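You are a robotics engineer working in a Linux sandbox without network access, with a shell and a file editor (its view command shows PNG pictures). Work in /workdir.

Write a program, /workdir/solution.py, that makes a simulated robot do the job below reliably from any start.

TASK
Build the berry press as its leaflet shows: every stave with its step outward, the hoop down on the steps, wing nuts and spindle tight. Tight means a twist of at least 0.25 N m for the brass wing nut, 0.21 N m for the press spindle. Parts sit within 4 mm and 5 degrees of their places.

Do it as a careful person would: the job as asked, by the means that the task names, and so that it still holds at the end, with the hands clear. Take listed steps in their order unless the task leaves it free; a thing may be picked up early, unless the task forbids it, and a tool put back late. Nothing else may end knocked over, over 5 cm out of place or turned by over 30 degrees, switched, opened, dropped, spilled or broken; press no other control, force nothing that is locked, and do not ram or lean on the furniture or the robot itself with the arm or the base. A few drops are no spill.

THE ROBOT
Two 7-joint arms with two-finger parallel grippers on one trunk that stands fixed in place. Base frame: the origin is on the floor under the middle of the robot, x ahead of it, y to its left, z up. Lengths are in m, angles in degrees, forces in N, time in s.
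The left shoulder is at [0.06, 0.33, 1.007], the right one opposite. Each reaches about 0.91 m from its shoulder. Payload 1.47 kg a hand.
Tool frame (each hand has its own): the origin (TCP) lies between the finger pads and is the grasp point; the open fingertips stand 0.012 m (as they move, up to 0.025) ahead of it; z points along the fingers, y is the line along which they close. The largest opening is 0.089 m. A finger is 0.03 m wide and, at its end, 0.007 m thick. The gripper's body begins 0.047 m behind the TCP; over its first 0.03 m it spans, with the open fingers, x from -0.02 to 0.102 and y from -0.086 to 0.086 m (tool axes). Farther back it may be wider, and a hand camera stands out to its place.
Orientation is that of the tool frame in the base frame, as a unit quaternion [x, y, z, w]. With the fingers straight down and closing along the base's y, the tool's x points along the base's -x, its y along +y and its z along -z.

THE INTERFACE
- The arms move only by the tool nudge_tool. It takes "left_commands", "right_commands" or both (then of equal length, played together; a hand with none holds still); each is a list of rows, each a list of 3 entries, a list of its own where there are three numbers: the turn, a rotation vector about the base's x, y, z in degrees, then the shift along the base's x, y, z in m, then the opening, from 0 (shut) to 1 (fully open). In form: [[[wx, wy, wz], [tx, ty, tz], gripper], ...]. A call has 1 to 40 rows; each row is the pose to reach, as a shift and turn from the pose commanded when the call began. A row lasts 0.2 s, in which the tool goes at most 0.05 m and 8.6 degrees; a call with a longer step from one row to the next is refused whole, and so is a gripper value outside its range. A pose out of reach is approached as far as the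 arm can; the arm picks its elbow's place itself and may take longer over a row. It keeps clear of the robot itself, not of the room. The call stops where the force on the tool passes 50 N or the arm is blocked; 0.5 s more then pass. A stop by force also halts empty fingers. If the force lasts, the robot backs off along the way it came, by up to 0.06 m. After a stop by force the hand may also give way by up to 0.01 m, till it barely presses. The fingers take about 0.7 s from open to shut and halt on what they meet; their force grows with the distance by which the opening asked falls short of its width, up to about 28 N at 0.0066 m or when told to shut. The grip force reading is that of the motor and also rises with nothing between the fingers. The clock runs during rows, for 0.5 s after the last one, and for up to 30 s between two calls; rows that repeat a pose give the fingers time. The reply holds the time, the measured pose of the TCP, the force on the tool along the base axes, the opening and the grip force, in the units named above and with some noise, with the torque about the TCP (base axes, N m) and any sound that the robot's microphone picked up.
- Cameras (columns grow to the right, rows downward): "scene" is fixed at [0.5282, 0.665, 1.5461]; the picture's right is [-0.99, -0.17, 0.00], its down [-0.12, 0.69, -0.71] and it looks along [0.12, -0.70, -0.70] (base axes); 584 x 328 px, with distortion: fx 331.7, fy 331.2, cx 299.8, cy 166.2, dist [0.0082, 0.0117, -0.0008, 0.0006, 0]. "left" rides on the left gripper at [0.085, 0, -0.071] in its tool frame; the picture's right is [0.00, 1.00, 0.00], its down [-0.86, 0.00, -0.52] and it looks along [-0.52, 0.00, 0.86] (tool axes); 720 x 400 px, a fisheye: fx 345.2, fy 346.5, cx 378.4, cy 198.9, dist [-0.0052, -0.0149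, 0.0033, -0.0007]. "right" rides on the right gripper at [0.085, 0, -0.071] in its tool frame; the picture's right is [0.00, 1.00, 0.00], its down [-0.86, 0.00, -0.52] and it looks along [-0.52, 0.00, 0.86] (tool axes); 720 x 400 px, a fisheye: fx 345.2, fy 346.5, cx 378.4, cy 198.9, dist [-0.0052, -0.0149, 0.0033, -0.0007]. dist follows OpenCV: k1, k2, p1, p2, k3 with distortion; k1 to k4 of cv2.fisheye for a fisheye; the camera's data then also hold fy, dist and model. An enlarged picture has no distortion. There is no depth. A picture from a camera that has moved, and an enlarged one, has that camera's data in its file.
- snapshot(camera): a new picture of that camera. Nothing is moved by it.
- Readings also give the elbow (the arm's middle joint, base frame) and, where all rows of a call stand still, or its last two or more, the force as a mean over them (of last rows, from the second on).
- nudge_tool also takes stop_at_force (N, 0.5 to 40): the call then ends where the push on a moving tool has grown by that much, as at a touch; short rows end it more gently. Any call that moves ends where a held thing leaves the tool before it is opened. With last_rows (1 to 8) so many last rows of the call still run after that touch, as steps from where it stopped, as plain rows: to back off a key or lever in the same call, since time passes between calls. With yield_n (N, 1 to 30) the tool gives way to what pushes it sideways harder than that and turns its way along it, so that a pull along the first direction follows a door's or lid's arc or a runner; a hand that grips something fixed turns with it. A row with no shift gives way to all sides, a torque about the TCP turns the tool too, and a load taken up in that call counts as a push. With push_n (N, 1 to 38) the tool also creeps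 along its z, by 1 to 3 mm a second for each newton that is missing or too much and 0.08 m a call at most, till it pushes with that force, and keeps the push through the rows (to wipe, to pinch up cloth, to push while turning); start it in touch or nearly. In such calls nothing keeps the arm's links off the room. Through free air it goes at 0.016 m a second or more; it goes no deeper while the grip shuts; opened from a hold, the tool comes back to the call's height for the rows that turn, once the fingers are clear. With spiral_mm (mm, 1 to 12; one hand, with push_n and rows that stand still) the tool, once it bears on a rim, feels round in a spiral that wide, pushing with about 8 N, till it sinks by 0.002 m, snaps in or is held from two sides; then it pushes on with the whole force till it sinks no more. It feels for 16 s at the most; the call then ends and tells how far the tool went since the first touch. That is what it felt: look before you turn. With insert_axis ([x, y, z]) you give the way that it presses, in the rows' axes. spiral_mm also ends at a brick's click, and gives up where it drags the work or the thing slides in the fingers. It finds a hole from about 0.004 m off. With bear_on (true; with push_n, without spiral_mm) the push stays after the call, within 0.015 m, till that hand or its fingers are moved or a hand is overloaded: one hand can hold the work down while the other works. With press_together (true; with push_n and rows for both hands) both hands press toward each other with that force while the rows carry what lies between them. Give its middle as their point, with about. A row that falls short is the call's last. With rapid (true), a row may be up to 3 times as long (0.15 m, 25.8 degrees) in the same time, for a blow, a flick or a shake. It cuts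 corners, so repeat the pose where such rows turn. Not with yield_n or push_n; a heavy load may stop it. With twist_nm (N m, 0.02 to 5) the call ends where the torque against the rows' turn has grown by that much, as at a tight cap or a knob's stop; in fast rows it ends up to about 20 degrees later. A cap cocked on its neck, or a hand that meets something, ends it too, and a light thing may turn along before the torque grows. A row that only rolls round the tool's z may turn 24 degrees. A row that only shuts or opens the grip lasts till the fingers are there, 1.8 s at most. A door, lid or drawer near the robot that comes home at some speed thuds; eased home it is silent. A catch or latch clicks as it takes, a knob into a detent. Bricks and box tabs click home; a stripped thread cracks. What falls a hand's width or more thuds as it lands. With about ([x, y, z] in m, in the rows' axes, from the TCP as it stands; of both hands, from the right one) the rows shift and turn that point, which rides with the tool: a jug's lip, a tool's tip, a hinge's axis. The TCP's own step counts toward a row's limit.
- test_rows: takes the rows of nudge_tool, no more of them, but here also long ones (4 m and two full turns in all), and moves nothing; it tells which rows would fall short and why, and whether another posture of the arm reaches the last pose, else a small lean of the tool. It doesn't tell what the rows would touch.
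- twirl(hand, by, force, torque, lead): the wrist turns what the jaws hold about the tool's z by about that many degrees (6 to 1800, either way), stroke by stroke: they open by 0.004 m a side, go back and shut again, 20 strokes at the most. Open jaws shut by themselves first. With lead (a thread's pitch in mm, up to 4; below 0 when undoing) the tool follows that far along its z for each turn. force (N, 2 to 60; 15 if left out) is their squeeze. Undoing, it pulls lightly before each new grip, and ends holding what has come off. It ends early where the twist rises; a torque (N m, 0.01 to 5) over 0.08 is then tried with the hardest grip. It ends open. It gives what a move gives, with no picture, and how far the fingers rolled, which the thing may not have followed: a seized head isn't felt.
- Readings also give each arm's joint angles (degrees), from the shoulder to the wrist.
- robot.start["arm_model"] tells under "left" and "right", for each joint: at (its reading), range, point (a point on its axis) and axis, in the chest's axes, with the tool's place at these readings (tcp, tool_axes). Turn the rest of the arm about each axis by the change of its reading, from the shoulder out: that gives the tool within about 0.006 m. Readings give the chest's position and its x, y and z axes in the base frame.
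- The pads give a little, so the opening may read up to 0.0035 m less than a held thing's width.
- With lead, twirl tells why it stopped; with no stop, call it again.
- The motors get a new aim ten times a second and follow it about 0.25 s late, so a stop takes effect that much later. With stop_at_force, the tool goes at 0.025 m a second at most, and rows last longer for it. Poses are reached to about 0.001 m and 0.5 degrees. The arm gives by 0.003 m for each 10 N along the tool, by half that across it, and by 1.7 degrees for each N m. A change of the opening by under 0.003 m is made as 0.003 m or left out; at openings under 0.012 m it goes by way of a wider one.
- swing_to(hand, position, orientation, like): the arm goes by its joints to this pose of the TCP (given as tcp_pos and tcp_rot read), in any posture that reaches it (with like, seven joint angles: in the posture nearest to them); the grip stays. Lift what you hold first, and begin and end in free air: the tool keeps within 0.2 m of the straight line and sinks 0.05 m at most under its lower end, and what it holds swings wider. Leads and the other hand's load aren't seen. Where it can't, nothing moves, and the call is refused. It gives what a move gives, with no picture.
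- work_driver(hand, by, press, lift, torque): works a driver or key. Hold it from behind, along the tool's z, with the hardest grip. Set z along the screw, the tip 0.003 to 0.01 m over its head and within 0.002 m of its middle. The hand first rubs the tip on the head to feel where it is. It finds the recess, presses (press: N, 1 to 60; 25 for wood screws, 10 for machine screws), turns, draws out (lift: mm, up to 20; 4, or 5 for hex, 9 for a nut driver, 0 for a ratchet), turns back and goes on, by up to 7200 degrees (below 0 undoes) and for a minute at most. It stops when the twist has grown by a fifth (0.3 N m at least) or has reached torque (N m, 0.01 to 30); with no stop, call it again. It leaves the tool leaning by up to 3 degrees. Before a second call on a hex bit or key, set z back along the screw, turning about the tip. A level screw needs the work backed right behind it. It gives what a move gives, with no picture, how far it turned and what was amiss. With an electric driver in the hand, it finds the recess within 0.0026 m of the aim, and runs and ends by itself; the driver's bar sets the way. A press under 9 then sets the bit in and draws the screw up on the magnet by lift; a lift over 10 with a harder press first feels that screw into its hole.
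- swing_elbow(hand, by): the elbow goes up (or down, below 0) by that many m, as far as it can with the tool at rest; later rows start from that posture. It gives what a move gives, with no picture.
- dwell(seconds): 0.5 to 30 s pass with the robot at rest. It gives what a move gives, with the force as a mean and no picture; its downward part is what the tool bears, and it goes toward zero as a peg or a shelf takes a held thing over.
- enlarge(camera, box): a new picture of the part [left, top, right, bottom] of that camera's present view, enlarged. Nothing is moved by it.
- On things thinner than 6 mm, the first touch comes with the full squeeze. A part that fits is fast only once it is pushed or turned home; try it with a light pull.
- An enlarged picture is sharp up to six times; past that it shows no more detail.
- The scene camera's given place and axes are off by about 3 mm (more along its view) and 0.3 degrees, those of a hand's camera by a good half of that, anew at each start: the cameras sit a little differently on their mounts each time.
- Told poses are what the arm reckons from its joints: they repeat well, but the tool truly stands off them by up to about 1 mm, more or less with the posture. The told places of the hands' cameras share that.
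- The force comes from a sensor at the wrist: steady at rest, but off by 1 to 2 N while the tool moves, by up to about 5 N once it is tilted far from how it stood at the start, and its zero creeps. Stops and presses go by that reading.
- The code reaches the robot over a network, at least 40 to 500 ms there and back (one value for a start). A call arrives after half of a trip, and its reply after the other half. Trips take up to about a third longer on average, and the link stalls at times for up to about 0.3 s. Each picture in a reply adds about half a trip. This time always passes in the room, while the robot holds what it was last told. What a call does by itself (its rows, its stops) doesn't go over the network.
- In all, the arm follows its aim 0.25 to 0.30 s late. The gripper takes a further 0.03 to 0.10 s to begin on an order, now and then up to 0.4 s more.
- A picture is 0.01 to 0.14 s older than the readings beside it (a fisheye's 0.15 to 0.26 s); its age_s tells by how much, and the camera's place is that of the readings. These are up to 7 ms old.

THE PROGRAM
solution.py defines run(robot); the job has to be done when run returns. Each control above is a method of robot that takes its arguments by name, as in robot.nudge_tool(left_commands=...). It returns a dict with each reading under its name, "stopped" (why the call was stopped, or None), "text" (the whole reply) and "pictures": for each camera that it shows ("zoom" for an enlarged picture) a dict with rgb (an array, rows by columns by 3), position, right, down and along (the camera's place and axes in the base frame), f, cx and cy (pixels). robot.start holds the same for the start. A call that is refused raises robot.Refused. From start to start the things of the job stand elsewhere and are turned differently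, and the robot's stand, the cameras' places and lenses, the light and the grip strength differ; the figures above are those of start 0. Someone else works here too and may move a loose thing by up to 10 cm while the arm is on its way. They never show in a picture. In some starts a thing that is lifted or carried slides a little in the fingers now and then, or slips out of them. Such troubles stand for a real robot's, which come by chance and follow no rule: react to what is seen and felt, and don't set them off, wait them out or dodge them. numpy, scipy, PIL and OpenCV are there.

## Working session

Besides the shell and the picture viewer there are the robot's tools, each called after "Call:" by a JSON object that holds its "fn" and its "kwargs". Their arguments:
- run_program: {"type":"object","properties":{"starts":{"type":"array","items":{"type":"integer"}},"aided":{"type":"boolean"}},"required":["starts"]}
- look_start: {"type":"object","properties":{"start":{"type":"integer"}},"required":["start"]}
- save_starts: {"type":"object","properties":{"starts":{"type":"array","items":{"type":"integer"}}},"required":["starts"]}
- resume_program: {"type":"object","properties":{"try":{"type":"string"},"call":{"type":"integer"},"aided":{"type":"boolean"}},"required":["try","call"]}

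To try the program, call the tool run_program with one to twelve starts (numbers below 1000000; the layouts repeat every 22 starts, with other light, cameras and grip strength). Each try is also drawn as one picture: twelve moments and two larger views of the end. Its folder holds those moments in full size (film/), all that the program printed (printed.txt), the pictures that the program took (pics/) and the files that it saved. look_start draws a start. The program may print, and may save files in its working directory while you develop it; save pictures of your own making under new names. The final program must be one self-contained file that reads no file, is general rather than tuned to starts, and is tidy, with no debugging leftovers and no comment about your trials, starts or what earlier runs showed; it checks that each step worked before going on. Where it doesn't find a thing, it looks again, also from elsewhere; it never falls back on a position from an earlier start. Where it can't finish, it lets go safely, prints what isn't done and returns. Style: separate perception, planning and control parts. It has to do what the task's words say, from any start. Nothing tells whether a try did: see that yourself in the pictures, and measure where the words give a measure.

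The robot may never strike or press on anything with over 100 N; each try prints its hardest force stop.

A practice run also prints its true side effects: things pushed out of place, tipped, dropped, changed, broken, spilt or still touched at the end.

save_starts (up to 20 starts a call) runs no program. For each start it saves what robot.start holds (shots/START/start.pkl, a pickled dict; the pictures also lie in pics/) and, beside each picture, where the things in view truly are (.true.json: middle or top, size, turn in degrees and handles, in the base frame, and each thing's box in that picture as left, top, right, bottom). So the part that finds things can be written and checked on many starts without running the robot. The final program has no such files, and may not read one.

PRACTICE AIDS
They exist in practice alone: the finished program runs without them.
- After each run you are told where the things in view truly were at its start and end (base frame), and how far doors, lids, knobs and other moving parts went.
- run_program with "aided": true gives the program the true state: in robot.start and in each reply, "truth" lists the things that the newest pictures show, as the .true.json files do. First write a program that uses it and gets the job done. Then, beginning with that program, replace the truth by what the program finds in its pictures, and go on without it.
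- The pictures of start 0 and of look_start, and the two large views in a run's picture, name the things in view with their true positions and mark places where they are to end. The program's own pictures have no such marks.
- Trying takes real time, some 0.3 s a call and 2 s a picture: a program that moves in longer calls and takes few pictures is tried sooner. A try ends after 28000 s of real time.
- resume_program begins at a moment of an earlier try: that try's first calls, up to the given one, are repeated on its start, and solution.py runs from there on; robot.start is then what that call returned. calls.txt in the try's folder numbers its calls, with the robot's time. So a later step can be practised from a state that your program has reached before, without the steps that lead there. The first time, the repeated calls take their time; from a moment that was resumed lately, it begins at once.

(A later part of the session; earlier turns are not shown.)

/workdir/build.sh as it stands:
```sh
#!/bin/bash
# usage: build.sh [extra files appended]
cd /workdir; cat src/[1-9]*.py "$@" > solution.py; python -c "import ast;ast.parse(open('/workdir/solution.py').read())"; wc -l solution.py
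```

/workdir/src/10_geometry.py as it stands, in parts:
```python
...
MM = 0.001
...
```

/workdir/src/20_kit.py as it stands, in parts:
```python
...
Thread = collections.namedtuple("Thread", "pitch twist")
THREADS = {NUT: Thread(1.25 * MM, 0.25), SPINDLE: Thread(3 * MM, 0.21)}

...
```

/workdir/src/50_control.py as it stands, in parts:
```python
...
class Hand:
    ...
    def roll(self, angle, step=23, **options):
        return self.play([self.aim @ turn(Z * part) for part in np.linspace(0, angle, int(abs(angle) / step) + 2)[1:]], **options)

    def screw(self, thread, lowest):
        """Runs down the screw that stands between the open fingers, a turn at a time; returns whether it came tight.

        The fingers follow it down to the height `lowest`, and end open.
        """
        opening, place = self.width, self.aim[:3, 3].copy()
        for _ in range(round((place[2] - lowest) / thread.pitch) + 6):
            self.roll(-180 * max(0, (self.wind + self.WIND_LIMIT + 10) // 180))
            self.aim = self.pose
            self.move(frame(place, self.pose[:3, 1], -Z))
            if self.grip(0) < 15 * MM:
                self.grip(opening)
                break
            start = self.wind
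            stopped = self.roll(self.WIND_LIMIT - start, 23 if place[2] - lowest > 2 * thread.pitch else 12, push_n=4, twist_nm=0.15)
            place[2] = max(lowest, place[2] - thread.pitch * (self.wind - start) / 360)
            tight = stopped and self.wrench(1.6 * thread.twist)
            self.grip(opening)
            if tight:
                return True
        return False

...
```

```bash
cd /workdir && cat src/40_arm.py src/42_planner.py
```

```text
# ======================================================================================================================
# Planning
# ======================================================================================================================

def turns(axis, angles):
    """Rotation matrices about one axis."""
    return Rotation.from_rotvec(np.outer(angles, axis), degrees=True).as_matrix()


def tool_pose(position, yaw=0.0, tilt=0.0):
    """Fingers down and the camera toward the given bearing; a tilt swings the fingers that way, too."""
    return shift(position) @ turn(Z * yaw) @ turn(-Y * tilt) @ turn(X * 180)


class Posture:
    def __init__(self, joints, strain, elbow, wrist):
        self.joints, self.strain, self.elbow, self.wrist = joints, strain, elbow, wrist


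class Arm:
    """Inverse kinematics of one arm."""

    UPPER = np.array([0.0525, 0, 0.293])
    FORE = np.array([-0.0775, 0, 0.3425])
    HAND = np.array([-0.076, 0, 0.2468])
    ROLLS = np.arange(-168.0, 169, 4)
    UNROLL = turns(Z, -ROLLS - 180)
    STRAIGHT = 22.9
    LEAST_BEND = 17

    def __init__(self, side, chest):
        self.sign = 1 if side == "left" else -1
        self.shoulder = np.asarray(chest) + [0.06, 0.33 * self.sign, 0]

    def posture(self, pose, roll=None):
        """The easiest elbow-up posture for a tool pose, if need be with the last joint near `roll`; None if out of reach."""
        hands = pose[:3, :3] @ self.UNROLL
        reach = pose[:3, 3] - hands @ self.HAND - self.shoulder
        length, toward = norm(reach, axis=1), unit(reach)
        upper, fore = norm(self.UPPER), norm(self.FORE)
        bend = np.degrees(np.arccos(np.clip((length ** 2 - upper ** 2 - fore ** 2) / (2 * upper * fore), -1, 1)))
        if bend.max() < self.LEAST_BEND:
            return None
        unbend = turns(Y, -bend - self.STRAIGHT)
        sine, _, cosine = unit(unbend @ self.UPPER + self.FORE).T
        hinge = hands[:, :, 1]
        along = (hinge * toward).sum(1)
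        across = unit(hinge - along[:, None] * toward)
        share = -cosine * along / (np.abs(sine) * np.sqrt(1 - along ** 2) + 1e-9)
        possible = (np.abs(share) < 1) & (bend > self.LEAST_BEND) & (bend < 145)
        if roll is not None:
            possible &= np.abs(-self.sign * self.ROLLS - roll) < 70
        best = None
        for branch in (-1, 1):
            swivel = share[:, None] * across + branch * np.sqrt(np.abs(1 - share ** 2))[:, None] * np.cross(toward, across)
            forearm = cosine[:, None] * toward + np.abs(sine)[:, None] * swivel
            under = (toward - cosine[:, None] * forearm) / sine[:, None]
            elbow_axis = np.cross(forearm, under)
            twist = np.degrees(np.arctan2(-(hinge * under).sum(1), (hinge * elbow_axis).sum(1)))
            nod = np.degrees(np.arctan2(-(hands[:, :, 0] * forearm).sum(1), (hands[:, :, 2] * forearm).sum(1)))
            lean = np.degrees(np.arccos(np.clip((elbow_axis * unit(np.cross(Z, toward))).sum(1), -1, 1)))
            strain = ((lean / 50) ** 2 + (twist / 90) ** 2 + (self.ROLLS / 150) ** 4 + (20 / (bend + 1e-6)) ** 3
                      + (twist / 45) ** 2 * np.exp(-(nod / 20) ** 2))
            strain[~possible | (lean > 75) | (np.abs(twist) > 140) | (nod < -85) | (nod > 160)] = np.inf
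            k = strain.argmin()
            if strain[k] < (best.strain if best else np.inf):
                upper_arm = np.column_stack([under[k], elbow_axis[k], forearm[k]]) @ unbend[k]
                joints = np.array([*self._shoulder_angles(upper_arm), bend[k] + self.STRAIGHT, twist[k], nod[k], self.ROLLS[k]])
                joints[::2] *= -self.sign
                best = Posture(joints, strain[k], self.shoulder + upper_arm @ self.UPPER, self.shoulder + reach[k])
        return best

    def inward(self, pose):
        return unit((self.shoulder + 0.4 * X - pose[:3, 3]) * [1, 1, 0])

    def within_reach(self, pose):
        """The pose, drawn in toward the shoulder as far as it takes to reach it."""
        return next(filter(self.posture, (shift(self.inward(pose) * pull) @ pose for pull in np.arange(0, 0.3, 0.004))), pose)

    @staticmethod
    def _shoulder_angles(upper_arm):
        first, third = heading(upper_arm[:, 2]), heading(upper_arm[2] * [-1, 1, 0])
        second = angle_between(upper_arm[:, 2], Z)
        if abs(first) + abs(third) > 180:
            return wrapped(first + 180), -second, wrapped(third + 180)
        return first, second, third


def easiest(arms, poses):
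    """The arm, and the one of the tool poses, at which there is the least strain."""
    def strain(choice):
        postures = [choice[0].posture(lifted(choice[1], height)) for height in (0, 0.05)]
        return sum(posture.strain if posture else 100 for posture in postures)

    return min(itertools.product(arms, poses), key=strain)


class Relief:
    """The heights of everything on the table, grown by a series of margins (in millimetres)."""

    PATCH = Patch((0.3, -0.75), (1.1, 0.65), MM)
    MARGINS = (0, 1, 2, 3, 5, 8, 12, 20)

    def __init__(self, ground, things):
        self.ground = ground
        heights = cv2.resize(ground.heights.astype(np.float32), self.PATCH.size[::-1], interpolation=cv2.INTER_NEAREST)
        for thing in things:
            points = apply(thing.pose, thing.shape.skin)
            np.maximum.at(heights, self.PATCH.cells(points), points[:, 2].astype(np.float32))
        self.levels = {}
        for less, margin in zip(self.MARGINS, self.MARGINS[1:]):
            heights = cv2.dilate(heights, disc(margin - less))
            self.levels[margin] = heights + MM + (margin - 1) * MM * ramp(heights - TABLE, 0.012, 0.06)

    def rise(self, points, margin):
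        """How far the points have to rise to be clear by the margin."""
        return (self.levels[margin][self.PATCH.cells(points)] - points[:, 2]).max()

    def clearance(self, points):
        """The widest margin by which the points are clear; 0 if they are not."""
        cells, heights = np.ravel_multi_index(self.PATCH.cells(points), self.PATCH.size), points[:, 2]
        for margin in self.MARGINS[:0:-1]:
            within = self.levels[margin].take(cells) > heights
            if not within.any():
                return margin
            cells, heights = cells[within], heights[within]
        return 0


@functools.cache
def hand_points(width, opening):
    """Points on the gripper, in the tool frame, as it goes between two openings."""
    return np.vstack([gripper_shape(round(opening / MM)).skin, gripper_shape(round(width / MM)).points])


def forearm_points(posture):
    """Points under the wrist and the forearm."""
    return np.vstack([circle(0.045, -0.05, 8) + point for point in np.linspace(posture.wrist, posture.elbow, 6)[:4]])


HOVER = 25 * MM
Grasp = collections.namedtuple("Grasp", "tool width opening")
Transfer = collections.namedtuple("Transfer", "cost arm grasp start end approach retreat")


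class GraspPlanner:
    """Chooses the arm and the grasp with which a part gets from where it is to one of the poses where it should be."""

    DEPTHS = ((9, 0), (14, 0.3), (5, 0.8), (2, 3))
    OFFSETS = ((0, 0), (-5, 0.6), (5, 0.6), (-9, 1.6), (9, 1.6))
    GAPS = ((14, 0), (7, 1.2))
    LEAST_CROWDING = 0.3
    VIEWING = 0.06

    def __init__(self, relief, arms, kind, entry, steepest=100, grips=None):
        """`entry` is the height from which the part is lowered, `steepest` the tool's greatest tilt as that is done."""
        self.relief, self.arms, self.kind, self.entry, self.steepest = relief, arms, kind, entry, steepest
        self.grips = grips or kind.grips
        choices = itertools.product(self.DEPTHS, self.OFFSETS if steepest > 5 else self.OFFSETS[:1], self.GAPS)
        self.variants = sorted((sum(cost for _, cost in choice), *(size * MM for size, _ in choice)) for choice in choices)

    def best(self, starts, ends, shunned=()):
        """The cheapest transfer, or None. Tool poses near the `shunned` ones cost extra."""
        best = Transfer(np.inf, *[None] * 6)
        starts = [start @ twin for start in starts for twin in self.kind.twins]
        for cost, arm, basis, width, picks, puts in sorted(self._approaches(starts, ends), key=lambda a: a[0] + a[4][0][0] + a[5][0][0]):
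            for extra, depth, offset, gap in self.variants:
                spare = best.cost - cost - extra
                if picks[0][0] + puts[0][0] + 2 * self.LEAST_CROWDING >= spare:
                    break
                grasp = Grasp(basis @ shift([offset, 0, depth - fingertip(width)]), width, width + gap)
                pick_cost, pick = self._roomiest(grasp, picks, spare - puts[0][0], shunned)
                put_cost, put = self._roomiest(grasp, puts, spare - pick_cost, shunned) if pick is not None else (0, None)
                approach = None if put is None else self._way_out(arm, grasp, pick, self.VIEWING)
                retreat = None if approach is None else self._way_out(arm, grasp, put, self.entry)
                if retreat is not None:
                    best = Transfer(cost + extra + pick_cost + put_cost, arm, grasp, pick, put, approach, retreat)
        return best if best.arm else None

    def best_end(self, arm, grasp, ends):
        """The best of the poses in which to leave a part that is already held, or None."""
        tilts = [(angle_between(pose[:3, :3] @ grasp.tool[:3, 2], -Z), pose) for pose in ends]
        return self._roomiest(grasp, self._stances(arm, grasp.tool, tilts, self.entry), np.inf, ())[1]

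    def _approaches(self, starts, ends):
        for (point, line, width, cost), sign, angle in itertools.product(self.grips, (1, -1), np.arange(0, 360, 7.5)):
            basis = frame(point, sign * line, apply(turn(line * angle), -Y if abs(line[2]) > 0.9 else -Z))
            upper = [[(angle_between(pose[:3, :3] @ basis[:3, 2], -Z), pose) for pose in poses
                      if -pose[2, :3] @ basis[:3, 2] > np.cos(np.radians(limit)) and abs(pose[2, :3] @ line) < 0.45]
                     for poses, limit in ((starts, 65), (ends, self.steepest))]
            usual = basis @ shift(Z * (self.DEPTHS[0][0] * MM - fingertip(width)))
            for arm in self.arms if all(upper) else ():
                picks = self._stances(arm, usual, upper[0], self.VIEWING)
                puts = picks and self._stances(arm, usual, upper[1], self.entry)
                if puts:
                    yield cost, arm, basis, width, picks, puts

    def _stances(self, arm, hold, options, rise):
        """Those of the part's poses at which the arm can hold it this way, with their costs, the cheapest first."""
        stances = []
        for tilt, pose in options:
            tool = pose @ hold
            low = arm.posture(tool)
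            high = low and arm.posture(lifted(tool, rise), low.joints[6])
            if high and self.relief.rise(forearm_points(low), 20) < 0:
                stances.append(((tilt / 40) ** 2 + 0.5 * max(low.strain, high.strain), pose))
        return sorted(stances, key=lambda stance: stance[0])

    def _roomiest(self, grasp, stances, limit, shunned):
        best = None
        for cost, pose in stances:
            if cost + self.LEAST_CROWDING >= limit:
                break
            tool = pose @ grasp.tool
            room = self.relief.clearance(apply(tool, hand_points(grasp.width, grasp.opening)))
            cost += 6 / room + 2 * sum(apart(tool, other) < 0.03 and norm(tool - other) < 0.3 for other in shunned) if room else np.inf
            if cost < limit:
                limit, best = cost, pose
        return limit, best

    def _way_out(self, arm, grasp, pose, rise):
        """The shift, in the tool frame, by which the open hand gets clear of the part; None if the grasp is not sound."""
        tool = pose @ grasp.tool
        if not (arm.posture(tool) and arm.posture(lifted(tool, rise))) or self._touches(tool, grasp.width + 2 * MM, pose):
            return None
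        own = hand_points(grasp.width, grasp.opening)
        for direction in (tool[2, :3], -Z):
            steps = [tool @ shift(direction * length) for length in np.linspace(0, self.VIEWING, 5)]
            if arm.posture(steps[-1]) and not any(self._touches(step, grasp.opening, pose) or self.relief.rise(apply(step, own), 1) > 0 for step in steps):
                points = np.vstack([own, apply(inverse(grasp.tool), self.kind.shape.points)])
                free = self.kind is PAN or RoutePlanner(self.relief, arm, points).can_leave(lifted(tool, rise))
                return shift(direction * self.VIEWING) if free else None
        return None

    def _touches(self, tool, opening, pose):
        return gripper_shape(round(opening / MM)).contains(apply(inverse(tool) @ pose, self.kind.shape.skin))


def sweep(start, end, laps):
    """Poses from one tool pose to another that swing and roll the tool separately; `laps` adds full rolls."""
    def parts(pose):
        swing = unit(np.cross(-Z, pose[:3, 2])) * angle_between(-Z, pose[:3, 2])
        return np.array([*pose[:3, 3], *swing, heading((turn(-swing) @ pose)[:3, 0])])

    first, change = parts(start), parts(end) - parts(start)
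    change[6] = wrapped(change[6]) + 360 * laps
    count = int(max(norm(change[:3]) / 0.04, norm(change[3:]) / 7)) + 1
    blends = first + np.linspace(0, 1, count + 1)[1:, None] * change
    return [shift(blend[:3]) @ turn(blend[3:6]) @ tool_pose(Z * 0, blend[6]) for blend in blends]


class RoutePlanner:
    """Finds a way for a hand: up, across over everything, and down."""

    MARGINS = ((20, 12), (12, 5), (8, 2))

    def __init__(self, relief, arm, points):
        """`points` lie on the hand and on what it holds, in the tool frame."""
        self.relief, self.arm, self.points = relief, arm, points

    def best(self, start, end, roll):
        """Poses that lead from one tool pose, with the last joint at `roll`, to another; None if there is no way."""
        goal = self.arm.posture(end)
        if goal is None:
            return None
        rooms = [self.relief.clearance(apply(pose, self.points)) for pose in (start, end)]
        for (margin, tightest), inward, rise in itertools.product(self.MARGINS, (0, 0.05, 0.12), np.arange(0, 0.33, 0.015)):
            height = max(start[2, 3], end[2, 3]) + rise
            up, down = self._climb(start, height, inward), self._climb(end, height, inward)[::-1]
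            for across in sorted((sweep(up[-1], down[0], laps) for laps in (-1, 0, 1)), key=len)[:2]:
                legs = ([up[-1], *across], margin), (up, min(tightest, rooms[0])), (down, min(tightest, rooms[1]))
                if all(self._clear(*leg) for leg in legs) and abs(self._final_roll(up[1:] + across + down, roll) - goal.joints[6]) < 45:
                    return up[1:] + across + down[1:]
        return None

    def split(self, route):
        """A route divided into the part that is well clear of everything, and the tight end of it."""
        tail = [route[-1]]
        for count in range(len(route) - 1, 0, -1):
            for pose in interpolate(route[count], route[count - 1], 0.005):
                if self.relief.rise(apply(tail[-1], self.points), 12) <= 0:
                    return [*route[:count], tail[-1]], [*route[count:]] * (len(tail) > 1)
                tail.append(pose)
        return route[:1], route[1:]

    def way_up(self, pose):
        return self._climb(pose, pose[2, 3] + max(0, self.relief.rise(apply(pose, self.points), 12)) + 0.03, 0)

    def can_leave(self, pose):
        return self._clear(self.way_up(pose), min(3, self.relief.clearance(apply(pose, self.points))))

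    def _climb(self, pose, height, inward):
        """The corners of a way up that leans toward the shoulder where the arm would get too short."""
        corners = [pose]
        for level in np.linspace(pose[2, 3], height, int((height - pose[2, 3]) / 0.02) + 2)[1:]:
            lower, straight = pose, lifted(pose, level - pose[2, 3])
            pose = self.arm.within_reach(straight)
            if apart(pose, straight):
                corners.append(lower)
        return [*corners, pose, shift(self.arm.inward(pose) * inward) @ pose]

    def _clear(self, poses, margin):
        steps = (pose for pair in zip(poses, poses[1:]) for pose in interpolate(*pair, 0.022, 8))
        return not margin or all(self.relief.rise(apply(pose, self.points), margin) <= 0 for pose in steps)

    def _final_roll(self, poses, roll):
        for pose in poses:
            posture = self.arm.posture(pose, roll)
            if posture is None or self.relief.rise(forearm_points(posture), 12) > 0:
                return np.inf
            roll = posture.joints[6]
        return roll


class DragPlanner:
    """Plans how the pan, too heavy to lift, is slid to where the hands reach all of it from above.

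    Drawn by a point off its middle, it swings in behind that point like a trailer.
    """

    FOOT_RADIUS = 0.1
    OUTLINE = np.vstack([circle(0.1), box((-0.126, 0.126), (-0.014, 0.014), [0])])

    def __init__(self, relief, arms, pan, staves):
        self.relief, self.arms, self.pan, self.staves = relief, arms, pan, staves

    def slid(self, pinch, pulls):
        """The poses of the pan after each of the straight pulls on a point of it."""
        lever = self.pan.pose[:3, :3] @ (pinch * [1, 1, 0])
        skew = np.radians(wrapped(heading(lever) - heading(pulls.T)))
        decay = np.exp(-norm(pulls, axis=1) * norm(lever) / (lever @ lever + self.FOOT_RADIUS ** 2))
        swings = turns(Z, np.degrees(2 * np.arctan(np.tan(skew / 2) * decay) - skew))
        poses = np.tile(self.pan.pose, (len(pulls), 1, 1))
        poses[:, :3, :3] = swings @ self.pan.pose[:3, :3]
        poses[:, :3, 3] += lever + pulls - swings @ lever
        return poses

    def awkwardness(self, poses):
        """For each pose of the pan, how far it is from easy reach and how much its rods crowd the staves in the racks."""
        def placed(points):
            return points @ poses[:, :3, :3].transpose(0, 2, 1) + poses[:, None, :3, 3]

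        def reach(points, arm):
            return norm((points - arm.shoulder)[..., :2], axis=2)

        rods, pockets = placed(RODS), placed(circle(POCKET_RADIUS, 0, 12))
        beyond = [reach(rods, self.arms[1]).max(1) - 0.65, np.minimum(*(reach(pockets, arm) for arm in self.arms)).max(1) - 0.66]
        gaps = [norm(apply(inverse(stave.pose), rods)[..., :2] / [0.055, 0.09], axis=2) for stave in self.staves]
        inland = self.relief.ground.inland[Ground.PATCH.cells(placed(self.OUTLINE))].min(1)
        return (np.maximum(beyond, 0) ** 2).sum(0) / 0.03 ** 2 + sum(ramp(gap, 1.1, 0.7).sum(1) for gap in gaps) + 200 * ramp(inland, 0.012, 0)

    def best(self, arm):
        """A grasp and the poses through which it takes the pan; None where no pull is worth it."""
        pulls = box(np.arange(-0.26, 0.1, 0.008), np.arange(-0.16, 0.161, 0.01), [0])
        skin = PAN.shape.skin[(PAN.shape.skin[:, 2] < 0.008) & (norm(PAN.shape.skin, axis=1) > 0.085)] + 4 * MM * Z
        limit, best = self.awkwardness(self.pan.pose[None])[0] - 1.5, None
        options = [(self.awkwardness(self.slid(grip[0], pulls)) + 2 * norm(pulls, axis=1), grip) for grip in PAN.grips]
        for costs, grip in sorted(options, key=lambda option: option[0].min()):
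            for k in np.argsort(costs)[:(costs < limit).sum()]:
                way = self.slid(grip[0], np.linspace(0, pulls[k], int(norm(pulls[k]) / 0.008) + 2))
                if self.relief.rise(apply(way[-1], skin), 8) < 0 and all(self.relief.rise(apply(pose, skin), 2) < 0 for pose in way[:2:-1]):
                    transfer = GraspPlanner(self.relief, [arm], PAN, GraspPlanner.VIEWING, grips=[grip]).best([way[0]], [way[-1]])
                    if transfer and costs[k] + 0.2 * transfer.cost < limit:
                        limit, best = costs[k] + 0.2 * transfer.cost, (transfer, way)
                    break
        return best


def steady_rests(kind):
    """The ways in which a part can safely be left on the table, the handiest first."""
    return {TUBE: kind.rests[1:], SPINDLE: kind.rests[1:2]}.get(kind, kind.rests)


def resting_places(kind, rest, relief, arm, count):
    """For each of some free spots, the roomiest and handiest for an arm first, the poses in which a part can be left there."""
    def awkwardness(spot):
        crowding = max(0, relief.rise(circle(0.03) + spot, 20)) + max(0, relief.rise(circle(0.06, 0.04) + spot, 20))
        return norm((spot - arm.shoulder - 0.4 * X)[:2]) + 2 * crowding + max(0, 0.08 - relief.ground.from_edge(spot))

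    spots = [spot for spot in Patch((0.5, -0.55), (0.88, 0.4), 0.02).points(TABLE).reshape(-1, 3) if relief.ground.from_edge(spot) > 0.035]
    skin, places = kind.shape.skin[::5], {}
    for spot in sorted(spots, key=awkwardness):
        if len(places) < count and all(norm(spot - other) > 0.035 for other in places):
            poses = [shift(spot - TABLE * Z) @ turn(Z * yaw) @ rest for yaw in range(0, 360, 20)]
            poses = [pose for pose in poses if relief.ground.from_edge(apply(pose, kind.shape.corners)) > 0 and relief.rise(apply(pose, skin), 12) < 2 * MM]
            if poses:
                places[tuple(spot)] = poses
    return list(places.values())


def plan_ferry(relief, arms, part, ends, entry, shunned):
    """A transfer to a free spot from which a part can go on to one of the ends, else just to a handier one; or None."""
    kind, fallback = part.kind, None
    arm = min(arms, key=lambda arm: norm(part.middle + ends[0][:3, 3] - 2 * arm.shoulder))
    for rest in steady_rests(kind):
        for poses in resting_places(kind, rest, relief, arm, 5):
            poses = [pose for pose in poses if pose[0, 2] < 0.3 and norm(apply(pose - part.pose, kind.shape.middle)) > 0.03]
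            first = GraspPlanner(relief, arms, kind, HOVER).best([part.pose], poses, shunned)
            if first and GraspPlanner(relief, arms, kind, entry).best([first.end], ends):
                return first
            fallback = fallback or first
        if fallback:
            break
    return fallback
```

```bash
cd /workdir && cat dev/trace.py dev/sum.py dev/state.py dev/dv.py dev/lg.sh
```

```text
import pickle,time,traceback,os,builtins
def _f(a,n=1): return ' '.join('%.*f'%(n,x) for x in np.ravel(a))
def _p(p): return '(%s y%.1f t%.1f)'%(_f(p[:3,3]*1000),heading(p[:3,0]),min(angle_between(p[:3,2],Z),angle_between(p[:3,2],-Z)))
_N=[0,0]; _T0=time.time(); _LOG=open('log.txt','w'); A=[None]
def log(*a): builtins.print(*a,file=_LOG,flush=True)
def print(*a):
    log('!! PRINT',_N[0],*a)
    if A[0].bench.ground: save('print')
_call=Hand.call
def call(self,control,**a):
    r=_call(self,control,**a); _N[0]+=1
    o={k:v for k,v in a.items() if 'commands' not in k and k not in('hand','camera','position','orientation','like','insert_axis')}
    n=len(a.get(self.side+'_commands',[])); E=''
    if n and not r['stopped'] and set(o)<={'stop_at_force'}:
        w,t,_=a[self.side+'_commands'][-1]; e=(self.pose-displaced(self.aim,w,t))[:3,3]*1000
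        if norm(e)>2: E='e '+_f(e)
        if norm(e)>3.5 and norm(self.reading('ft_force'))<6: E+=' SHORT J '+_f(self.reading('joint angles'),0)
    if control=='enlarge': log('#%d look'%_N[0],self.side[0],a['box'])
    else: log('#%d t%.0f'%(_N[0],r['t']),control[:5],self.side[0],n,o or '',_p(self.pose),'F',_f(self.reading('ft_force')),'M',_f(self.reading('moment'),2),'w%.1f'%(self.reading('opening')*1000),'j7 %.0f'%self.reading('joint angles')[6],E,(r['stopped'] or '').split('): ')[-1][:45])
    txt=' | '.join(l for l in r['text'].split('\n') if l.strip() and not l.startswith(('left_','right_','chest','t:','stopped in','truth')) and 'joints allow' not in l and 'mean' not in l)
    if txt and control!='enlarge': log('   TEXT',txt[:400])
    return r
Hand.call=call
def overlay(view,things,others):
    im=view.rgb[:,:,::-1].copy()
    for t in things:
        for u in view.project(apply(t.pose,t.shape.points[view.edges_of(t,others)])): cv2.circle(im,tuple(np.round(u*16).astype(int)),14,(0,255,0),-1,cv2.LINE_AA,4)
    return im
def truth_of(t):
    tr=[x for x in A[0].bench.hands[0].readings.get('truth') or [] if t.kind.name in x['name']]
    if not tr: return ''
    x=min(tr,key=lambda x:norm(t.middle-x['centre']))
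    return 'TRUTH d '+_f((t.middle-x['centre'])*1000)+' dyaw %.1f tilt %s'%(wrapped(heading(t.pose[:3,0])-x.get('yaw',0),t.kind.period or 1e-3),x.get('tilt'))
def traced(f,name,which,view):
    def g(*a,**k):
        t=which(a); before=t.pose; r=f(*a,**k); v=view(a)
        if _N[1]: return r
        log('   ',name,t.kind.name,_p(t.pose),'moved',_f((t.middle-apply(before,t.shape.middle))*1000),'rot',_f(rotation_between(before,t.pose)),'score %.2f'%r,truth_of(t))
        cv2.imwrite('o%03d_%s.jpg'%(_N[0],name),overlay(v,[t],A[0].bench.things),[1,80]); return r
    return g
refit=traced(refit,'refit',lambda a:a[0],lambda a:a[1][0]); fit_held=traced(fit_held,'held',lambda a:a[0],lambda a:a[2]); fit_seated=traced(fit_seated,'seated',lambda a:a[0],lambda a:a[3])
Bench.register=traced(Bench.register,'register',lambda a:a[0].pan,lambda a:a[1])
_track=track
def track(search,movable,things,wanted):
    old={t:t.middle for t in movable}; _N[1]=1; r=_track(search,movable,things,wanted); _N[1]=0
    for t in movable:
        if t is wanted or norm(t.middle-old[t])>.004: log('    TRACK',t.kind.name,'*'*(t is wanted),_p(t.pose),'moved',_f((t.middle-old[t])*1000),'like %.2f'%t.likeness,truth_of(t))
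    cv2.imwrite('o%03d_track.jpg'%_N[0],np.hstack([overlay(v,movable,things) for v in search.views[:2]]),[1,80]); return r
track=_track
KINDS={k.name:k for k in (PAN,STAVE,RACK,HOOP,PLATE,TUBE,BOARD,BEAM,NUT,SPINDLE)}
def save(tag=''):
    b=A[0].bench
    pickle.dump(([(t.kind.name,t.pose,t in b.built) for t in b.things],b.ground.inland.astype(np.float16),b.ground.heights.astype(np.float32),[(h.mount,h.width,b.things.index(h.load) if h.load else None,h.hold) for h in b.hands]),open('s%03d.pkl'%_N[0],'wb'))
    if tag!='print': log('== SAVE',_N[0],tag,'real %.0f cpu %.0f'%(time.time()-_T0,time.process_time()))
def restore(b,blob,n):
    import base64,zlib
    th,inl,h,hs=pickle.loads(zlib.decompress(base64.b85decode(blob))); b.ground=Ground.__new__(Ground); b.ground.inland,b.ground.heights=inl.astype(float),h
    b.things=[Thing(KINDS[k],p) for k,p,_ in th]; b.built={t:inverse(th[0][1])@t.pose for t,x in zip(b.things,th) if x[2]}
    for hand,(m,w,l,ho) in zip(b.hands,hs): hand.mount,hand.width,hand.load,hand.hold=m,w,None if l is None else b.things[l],ho
    _N[0]=n
_persist=Handler.persist
def persist(self,step,*a):
    if step.__name__=='lift_beam':
        save('survey'); log('FOUND',[(t.kind.name,_p(t.pose),round(t.likeness,2)) for t in self.bench.things if t.kind is not STAVE],'staves',_f([t.likeness for t in self.bench.loose(STAVE)],2))
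    if 'STATE' in globals() and self.bench.built and not a: return
    _persist(self,step,*a); save(step.__name__+' '+(a[0].name if a else ''))
Handler.persist=persist
_init=Assembly.__init__
def init(self,robot):
    _init(self,robot); A[0]=self
    if 'STATE' in globals(): self.bench.take_stock=lambda:restore(self.bench,*STATE)
    if 'FIRST' in globals(): self.seats=self.seats[FIRST:]
Assembly.__init__=init
_run=run
def run(robot):
    try: _run(robot)
    except Exception: log('!! '+traceback.format_exc())
    builtins.print(' '*3000)
import sys,re,glob,os
for d in sorted(sum((glob.glob(f'/workdir/runs/{a}*') for a in sys.argv[1].split(',')),[])):
    print('=====',d.split('/')[-1]); out=[]; V=int(os.environ.get('V',0)); odd=False; quiet=[]
    for l in open(d+'/log.txt'):
        l=l.rstrip(); m=re.search(r'\(([-\d. ]+) y.*M (\S+) (\S+) (\S+) w(\S+) j7 (\S+)',l); n=l.split(' ')[0]
        if l.startswith('== SAVE'):
            if odd or V or 'tighten' in l: print(' '.join(quiet)+'\n'*bool(quiet)+l[8:].replace('install ',''),'|',' '.join(out)); quiet=[]
            else: quiet.append(l.split()[2])
            out=[]; odd=False
        elif l.startswith('!!'): out.append('\n   '+l[3:]+'\n   '); odd=True
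        elif 'twist_nm' in l: out.append('z%s%s'%(m[1].split()[2],'*' if 'torque' in l else ''))
        elif m and re.match(r'#\d+ t\d+ nudge . 1 ',l): out.append(m[4].replace('0.','.'))
        elif 'spiral_mm' in l: out.append(n+'SPIRAL'+('+' if 'sank' in l else '-')); odd=True
        elif 'SHORT' in l: out.append(n+'SHORT'); odd=True
        elif 'TRACK' in l: out.append('\n'+l+'\n   '); odd|='pan *' not in l
        elif 'score' in l:
            s=float(re.search(r'score (\S+)',l)[1]); mv=max(abs(float(x)) for x in re.search(r'moved (.*) rot',l)[1].split()); k=l.split()[0]
            out.append('%s%.2f'%(k[:3],s)+('(%.0fmm)'%mv if mv>3 else '')); odd|=s<.62 or mv>3 and k!='seated'
        elif 'TEXT' in l and 'since the first' not in l: out.append('['+l[8:110]+']'); odd=True
        elif m and re.search('passed|blocked|force on the tool (is|was)',l): out.append(n+l[-46:]); odd=True
        elif not l.startswith(('#',' ','FOUND')) or l.startswith('  File'): out.append('\n'+l); odd=True
    print(' '.join(quiet),' '.join(out))
import sys,base64,zlib,glob
f=glob.glob('/workdir/runs/%s*/**/s%03d.pkl'%(sys.argv[1],int(sys.argv[2])),recursive=True)[0]
open('/workdir/tmp/state.py','w').write('STATE=(%r,%d)\n'%(base64.b85encode(zlib.compress(open(f,'rb').read())),int(sys.argv[2])))
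import json,glob,cv2,numpy as np,inspect,sys,time
for f in sorted(glob.glob('/workdir/src/[1-4]*.py')): exec(compile(open(f).read(),f,'exec'))
def pic(f):
    f=f.replace('.png',''); j=json.load(open(f+'.json')); j={k:(np.array(v) if isinstance(v,list) else v) for k,v in j.items()}
    j['rgb']=cv2.imread(f+'.png')[:,:,::-1].copy(); return j
def mnt(c): return shift(c[:3])@turn(np.degrees(c[3:6]))
def draw(view,things,s=1,others=None,crop=False):
    im=cv2.resize(view.rgb[:,:,::-1].copy(),None,fx=s,fy=s,interpolation=cv2.INTER_CUBIC)
    for t in things:
        i=view.edges_of(t,things if others is None else others)
        for u in view.project(apply(t.pose,t.shape.points[i])):
            cv2.circle(im,tuple(np.round(((u+.5)*s-.5)*16).astype(int)),14,(0,255,0),-1,cv2.LINE_AA,4)
    return im
def sheet(ims,cols,out='/workdir/tmp/m.png'):
    H=max(i.shape[0] for i in ims);W=max(i.shape[1] for i in ims)
    M=np.zeros(((len(ims)+cols-1)//cols*H,cols*W,3),np.uint8)
    for k,i in enumerate(ims): M[k//cols*H:k//cols*H+i.shape[0],k%cols*W:k%cols*W+i.shape[1]]=i
    cv2.imwrite(out,M)
def show(p): return np.round(p[:3,3]*1000,1).tolist(),round(float(heading(p[:3,0])),1),np.round(p[:3,2],4).tolist()
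def fit_dims(make,names,items,widths=(1.0,.6,.35,.25),mount=None,posefree=(1,1,1,1,1,1),extra=False,fixed={}):
    """items: list of (pose, views, others). Fits shape dims (+poses, +camera mount)."""
    from scipy.spatial import cKDTree
    cover=Shape._cover; Shape._cover=lambda s,x:None
    par={n:inspect.signature(make).parameters[n].default for n in names}; par.update(fixed)
    poses=[i[0] for i in items]; ex=np.zeros(3)
    for w in widths:
      for it in range(2):
        sh=make(**par); alt=[make(**{**par,n:par[n]+.05}) for n in names]
        J=[];r=[];W=[]
        for k,(p0,views,others) in enumerate(items):
            th=Thing(None,poses[k],sh)
            for m in match_edges(th,views,others,2.5*w*MM):
                miss,tr=m.misses(th.pose,w*MM); P,G=m.gradient(th.pose)
                cols=[]
                for a in alt:
                    d,i=cKDTree(a.points).query(m.points); dp=a.points[i]-m.points
                    dp-=(dp*a.tangents[i]).sum(1)[:,None]*a.tangents[i]; dp[norm(dp,axis=1)>.15*MM]=0
                    cols.append(((dp@th.pose[:3,:3].T)*G).sum(1)/(.05*MM))
                Jp=np.zeros((len(P),6*len(items))); Jp[:,6*k:6*k+6]=np.hstack([G,np.cross(P-th.pose[:3,3],G)*10])*posefree
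                Rc=m.view.pose[:3,:3]
                Jc=-np.hstack([G@Rc,np.cross(P-m.view.eye,G)@Rc*3])*(mount is not None)
                Je=np.c_[m.across/m.scale*1000,((m.view.project(P)-m.view.centre)*m.across).sum(1)/m.scale*3]*extra
                J.append(np.hstack([np.array(cols).T.reshape(len(P),-1),Jp,Jc,Je]));r.append(miss);W.append(tr)
        J=np.vstack(J);r=np.concatenate(r);W=np.concatenate(W)
        d=np.linalg.solve(J.T*W@J+np.eye(J.shape[1])*.02,J.T*W@r)
        for n,x in zip(names,d): par[n]+=x/MM
        d=d[len(names):]
        for k in range(len(items)): poses[k]=displaced(poses[k],np.degrees(d[6*k+3:6*k+6]*10),d[6*k:6*k+3])
        if mount is not None:
            mount=mount@shift(d[-9:-6])@turn(np.degrees(d[-6:-3]*3)); ex+=d[-3:]*[1000,1000,3]
            for v in {id(v):v for i in items for v in i[1]}.values(): v.pose=v.told@mount; v.centre=v.centre+d[-3:-1]*1000; v.focal*=1+3*d[-1]
    print(make.__name__,{k:round(float(v),2) for k,v in par.items()},'trust %.2f rms %.3f'%(W.mean(),np.sqrt((W*r*r).sum()/W.sum())/MM),ex if extra else '')
    for p in poses[:3]: print('  ',show(p))
    Shape._cover=cover
    return sh,poses,mount
def fk(a,q):
    q=np.array(q,float); q[::2]*=-a.sign
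    R3=(turn(Z*q[0])@turn(Y*q[1])@turn(Z*q[2]))[:3,:3];R4=R3@turn(Y*q[3])[:3,:3];R6=R4@(turn(Z*q[4])@turn(Y*q[5]))[:3,:3]
    T=shift(a.shoulder+R3@a.UPPER+R4@a.FORE+R6@a.HAND);T[:3,:3]=R6@turn(Z*(q[6]+180))[:3,:3];return T
CAMERA = frame([0.085, 0, -0.071], [-0.856, 0, -0.517], [-0.517, 0, 0.856])
def told_cam(h):
    t=CAMERA.copy(); t[:3,3]=[.0844,.0004,-.071] if h=='left' else [.0841,-.0013,-.0711]; return t
def finger_mount(files,h):
    vs=[View(pic(f),np.eye(4)) for f in files]; told=told_cam(h)
    for v in vs: v.pose=told
    t=Thing(None,np.eye(4),fingertips_shape()); a=fit_pose(t,vs,reach=6*MM,slack=(5,5,5,.05,.05,.05),finest=.15*MM)
    return inverse(told)@inverse(t.pose)@told,a
def hview(f,h,m,w=89):
    v=View(pic(f),m); v.fingers=[Thing(None,v.told@inverse(told_cam(h)),gripper_shape(w))]; return v
def survey_views(run):
    fs=sorted(glob.glob(f'/workdir/runs/{run}/pics/*zoom.png'))
    groups={'left':fs[0:4:2],'right':fs[1:4:2]} if run<'010' else {'left':fs[:3],'right':fs[3:6]}
    vs=[]
    for h,g in groups.items():
        m,a=finger_mount(g,h); vs+=[hview(f,h,m) for f in g]
    return vs
SURVEYS=[r.split('/')[-1] for r in sorted(glob.glob('/workdir/runs/009*')+glob.glob('/workdir/runs/01[012]*')) if len(glob.glob(r+'/pics/*zoom.png'))>=4]
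def crop(v,t,n=450,others=[]):
    u=v.project(apply(t.pose,t.shape.corners)); c=(u.min(0)+u.max(0))/2; r=np.ptp(u,axis=0).max()/2*1.25; s=n/(2*r)
    w=View.__new__(View); w.__dict__.update(v.__dict__); w.rgb=cv2.warpAffine(v.rgb,np.array([[s,0,n/2-s*c[0]],[0,s,n/2-s*c[1]]]),(n,n),flags=cv2.INTER_CUBIC); w.focal=v.focal*s; w.centre=(v.centre-c)*s+n/2
    return draw(w,[t],others=others)
KINDS={k.name:k for k in (PAN,STAVE,RACK,HOOP,PLATE,TUBE,BOARD,BEAM,NUT,SPINDLE)}
def world(run):
    import pickle
    th,inl,h=pickle.load(open(f'/workdir/tmp/w_{run}.pkl','rb')); g=Ground.__new__(Ground); g.inland,g.heights=inl,h
    return [Thing(KINDS[n],p) for n,p in th],g
ARMS=[Arm('left',[0,0,1.007]),Arm('right',[0,0,1.007])]
def state(run,n):
    import pickle
    th,inl,h,hs=pickle.load(open(glob.glob(f'/workdir/runs/{run}*/s{n:03d}.pkl')[0],'rb')); g=Ground.__new__(Ground); g.inland,g.heights=inl.astype(float),h
    return [Thing(KINDS[x[0]],x[1]) for x in th],g,hs
def tp(p): return np.round(p[:3,3]*1000).tolist(),round(float(heading(p[:3,0]))),round(float(angle_between(p[:3,2],-Z)))
#!/bin/bash
# lg.sh RUN from to
f=$(ls -d /workdir/runs/$1*|head -1)/log.txt
awk -v a=$2 -v b=${3:-99999} '/^#/{n=substr($1,2)+0} n>=a&&n<=b' $f | grep -v "^#[0-9]* look" | sed "s/ nudge//; s/{'stop_at_force': \([0-9.]*\)}/g\1/; s/the force on the tool changed by as much as w/TOUCH/" | if [ -z "$M" ]; then sed 's/ M [-0-9. ]*w/ w/'; else cat; fi | cut -c1-${W:-165}
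```

```bash
cd /workdir && python - <<'E'
import re
p='src/50_control.py'; s=open(p).read()
s=s.replace("(self.wind + self.WIND_LIMIT + 10) // 180","(self.wind + self.WIND_LIMIT + 22) // 180")
s=s.replace("self.roll(self.WIND_LIMIT - start, 23","self.roll(1.03 * (self.WIND_LIMIT - start), 23")
open(p,'w').write(s)
p='src/20_kit.py'; s=open(p).read()
s=s.replace("SPINDLE: Thread(3 * MM, 0.21)","SPINDLE: Thread(2 * MM, 0.21)")
open(p,'w').write(s)
E
./build.sh dev/trace.py
```

```text
1988 solution.py
```

Call:
{"fn": "run_program", "kwargs": {"starts": [35,36,39,40], "aided": true}}

```text
start 35: the program ran to its end; ended at 1263 s after 362 calls; force stops 0; side effects: none; picture: runs/019_start35/film.png
truly, at the start (base frame, m): berry press pan middle [0.766, 0.088, 0.825], turned -89.0 degrees; oak stave middle [0.574, 0.384, 0.8], turned -15.0 degrees; oak stave middle [0.561, 0.338, 0.8], turned -15.0 degrees; oak stave middle [0.549, 0.291, 0.8], turned -15.0 degrees; oak stave middle [0.628, 0.369, 0.8], turned -15.0 degrees; oak stave middle [0.615, 0.323, 0.8], turned -15.0 degrees; oak stave middle [0.603, 0.276, 0.8], turned -15.0 degrees; oak stave middle [0.561, -0.114, 0.8], turned -179.0 degrees; oak stave middle [0.561, -0.162, 0.8], turned -179.0 degrees; oak stave middle [0.562, -0.21, 0.8], turned -179.0 degrees; oak stave middle [0.617, -0.113, 0.8], turned -179.0 degrees; oak stave middle [0.617, -0.161, 0.8], turned -179.0 degrees; oak stave middle [0.618, -0.209, 0.8], turned -179.0 degrees; steel hoop middle [0.757, 0.366, 0.748], turned 95.0 degrees; round pressing plate middle [0.751, -0.152, 0.766], turned 12.0 degrees; oak cross beam middle [0.607, 0.083, 0.754], turned -87.0 degrees
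truly, at the end (base frame, m): berry press pan middle [0.593, 0.06, 0.825], turned -56.0 degrees; oak stave middle [0.574, 0.384, 0.8], turned -15.0 degrees; oak stave middle [0.548, 0.111, 0.808], turned 49.0 degrees; oak stave middle [0.614, 0.133, 0.809], turned -12.0 degrees; oak stave middle [0.532, 0.079, 0.809], turned 79.0 degrees; oak stave middle [0.579, 0.131, 0.809], turned 19.0 degrees; oak stave middle [0.646, 0.117, 0.809], turned -41.0 degrees; oak stave middle [0.555, 0.013, 0.809], turned 139.0 degrees; oak stave middle [0.623, -0.001, 0.809], turned -162.0 degrees; oak stave middle [0.541, -0.41, 0.793], turned 160.0 degrees; oak stave middle [0.535, 0.043, 0.809], turned 108.0 degrees; oak stave middle [0.587, -0.003, 0.809], turned 169.0 degrees; oak stave middle [0.653, 0.019, 0.809], turned -132.0 degrees; steel hoop middle [0.757, 0.366, 0.748], turned 95.0 degrees; round pressing plate middle [0.751, -0.152, 0.766], turned 12.0 degrees; oak cross beam middle [0.681, 0.21, 0.754], turned 0.0 degrees

start 36: the program ran to its end; ended at 1225 s after 485 calls; force stops 0; side effects: none; picture: runs/019_start36/film.png
truly, at the start (base frame, m): berry press pan middle [0.73, 0.0, 0.825], turned -90.0 degrees; oak stave middle [0.571, 0.338, 0.8], turned 0.0 degrees; oak stave middle [0.571, 0.29, 0.8], turned 0.0 degrees; oak stave middle [0.57, 0.242, 0.8], turned 0.0 degrees; oak stave middle [0.627, 0.337, 0.8], turned 0.0 degrees; oak stave middle [0.627, 0.289, 0.8], turned 0.0 degrees; oak stave middle [0.626, 0.242, 0.8], turned 0.0 degrees; oak stave middle [0.586, -0.185, 0.8], turned -172.0 degrees; oak stave middle [0.593, -0.232, 0.8], turned -172.0 degrees; oak stave middle [0.599, -0.28, 0.8], turned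 -172.0 degrees; oak stave middle [0.642, -0.177, 0.8], turned -172.0 degrees; oak stave middle [0.648, -0.225, 0.8], turned -172.0 degrees; oak stave middle [0.655, -0.272, 0.8], turned -172.0 degrees; steel hoop middle [0.787, 0.247, 0.748], turned -154.0 degrees; round pressing plate middle [0.838, -0.252, 0.766], turned 175.0 degrees; oak cross beam middle [0.567, 0.03, 0.754], turned -86.0 degrees
truly, at the end (base frame, m): berry press pan middle [0.591, 0.004, 0.825], turned -61.0 degrees; oak stave middle [0.666, 0.025, 0.808], turned -76.0 degrees; oak stave middle [0.551, 0.058, 0.808], turned 44.0 degrees; oak stave middle [0.618, 0.075, 0.808], turned -16.0 degrees; oak stave middle [0.533, 0.027, 0.808], turned 74.0 degrees; oak stave middle [0.582, 0.076, 0.808], turned 14.0 degrees; oak stave middle [0.648, 0.057, 0.808], turned -46.0 degrees; oak stave middle [0.549, -0.04, 0.808], turned 134.0 degrees; oak stave middle [0.616, -0.059, 0.808], turned -165.0 degrees; oak stave middle [0.666, -0.01, 0.808], turned -105.0 degrees; oak stave middle [0.532, -0.009, 0.808], turned 104.0 degrees; oak stave middle [0.58, -0.058, 0.808], turned 164.0 degrees; oak stave middle [0.647, -0.041, 0.808], turned -136.0 degrees; steel hoop middle [0.598, 0.008, 0.847], turned 150.0 degrees; round pressing plate middle [0.598, 0.01, 0.782], turned 111.0 degrees; oak cross beam middle [0.599, 0.009, 0.884], turned -61.0 degrees

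start 39: the program ran to its end; ended at 1142 s after 478 calls; force stops 0; side effects: none; picture: runs/019_start39/film.png
truly, at the start (base frame, m): berry press pan middle [0.744, 0.105, 0.825], turned -99.0 degrees; oak stave middle [0.598, 0.405, 0.8], turned -2.0 degrees; oak stave middle [0.597, 0.357, 0.8], turned -2.0 degrees; oak stave middle [0.595, 0.309, 0.8], turned -2.0 degrees; oak stave middle [0.654, 0.404, 0.8], turned -2.0 degrees; oak stave middle [0.653, 0.356, 0.8], turned -2.0 degrees; oak stave middle [0.651, 0.308, 0.8], turned -2.0 degrees; oak stave middle [0.543, -0.082, 0.8], turned -179.0 degrees; oak stave middle [0.544, -0.13, 0.8], turned -179.0 degrees; oak stave middle [0.545, -0.178, 0.8], turned -179.0 degrees; oak stave middle [0.599, -0.08, 0.8], turned -179.0 degrees; oak stave middle [0.6, -0.128, 0.8], turned -179.0 degrees; oak stave middle [0.601, -0.176, 0.8], turned -179.0 degrees; steel hoop middle [0.892, 0.354, 0.748], turned 97.0 degrees; round pressing plate middle [0.773, -0.124, 0.766], turned 98.0 degrees; oak cross beam middle [0.576, 0.116, 0.754], turned -87.0 degrees
truly, at the end (base frame, m): berry press pan middle [0.595, 0.058, 0.825], turned -60.0 degrees; oak stave middle [0.536, 0.08, 0.808], turned 75.0 degrees; oak stave middle [0.584, 0.129, 0.808], turned 15.0 degrees; oak stave middle [0.651, 0.112, 0.808], turned -45.0 degrees; oak stave middle [0.67, 0.081, 0.808], turned -74.0 degrees; oak stave middle [0.554, 0.111, 0.808], turned 45.0 degrees; oak stave middle [0.62, 0.13, 0.808], turned -14.0 degrees; oak stave middle [0.554, 0.014, 0.808], turned 136.0 degrees; oak stave middle [0.621, -0.004, 0.808], turned -165.0 degrees; oak stave middle [0.67, 0.045, 0.808],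 turned -105.0 degrees; oak stave middle [0.536, 0.044, 0.808], turned 105.0 degrees; oak stave middle [0.586, -0.004, 0.808], turned 165.0 degrees; oak stave middle [0.652, 0.014, 0.808], turned -134.0 degrees; steel hoop middle [0.604, 0.064, 0.847], turned 39.0 degrees; round pressing plate middle [0.603, 0.064, 0.782], turned 123.0 degrees; oak cross beam middle [0.603, 0.064, 0.884], turned -60.0 degrees

start 40: the program ran to its end; ended at 1176 s after 486 calls; force stops 0; side effects: none; picture: runs/019_start40/film.png
truly, at the start (base frame, m): berry press pan middle [0.72, 0.102, 0.825], turned -91.0 degrees; oak stave middle [0.555, 0.422, 0.8], turned -6.0 degrees; oak stave middle [0.55, 0.374, 0.8], turned -6.0 degrees; oak stave middle [0.545, 0.327, 0.8], turned -6.0 degrees; oak stave middle [0.611, 0.417, 0.8], turned -6.0 degrees; oak stave middle [0.606, 0.369, 0.8], turned -6.0 degrees; oak stave middle [0.601, 0.321, 0.8], turned -6.0 degrees; oak stave middle [0.565, -0.092, 0.8], turned 178.0 degrees; oak stave middle [0.564, -0.14, 0.8], turned 178.0 degrees; oak stave middle [0.562, -0.188, 0.8], turned 178.0 degrees; oak stave middle [0.621, -0.094, 0.8], turned 178.0 degrees; oak stave middle [0.62, -0.142, 0.8], turned 178.0 degrees; oak stave middle [0.618, -0.19, 0.8], turned 178.0 degrees; steel hoop middle [0.768, 0.359, 0.748], turned -34.0 degrees; round pressing plate middle [0.737, -0.107, 0.766], turned 176.0 degrees; oak cross beam middle [0.551, 0.099, 0.754], turned -80.0 degrees
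truly, at the end (base frame, m): berry press pan middle [0.598, 0.054, 0.825], turned -57.0 degrees; oak stave middle [0.672, 0.081, 0.808], turned -72.0 degrees; oak stave middle [0.555, 0.106, 0.808], turned 48.0 degrees; oak stave middle [0.62, 0.127, 0.808], turned -11.0 degrees; oak stave middle [0.538, 0.074, 0.808], turned 78.0 degrees; oak stave middle [0.585, 0.125, 0.808], turned 18.0 degrees; oak stave middle [0.652, 0.111, 0.808], turned -42.0 degrees; oak stave middle [0.56, 0.008, 0.808], turned 138.0 degrees; oak stave middle [0.628, -0.006, 0.808], turned -162.0 degrees; oak stave middle [0.674, 0.045, 0.808], turned -102.0 degrees; oak stave middle [0.54, 0.038, 0.808], turned 108.0 degrees; oak stave middle [0.592, -0.009, 0.808], turned 168.0 degrees; oak stave middle [0.657, 0.013, 0.808], turned -132.0 degrees; steel hoop middle [0.606, 0.058, 0.847], turned -36.0 degrees; round pressing plate middle [0.607, 0.059, 0.782], turned 178.0 degrees; oak cross beam middle [0.606, 0.059, 0.884], turned -57.0 degrees
```

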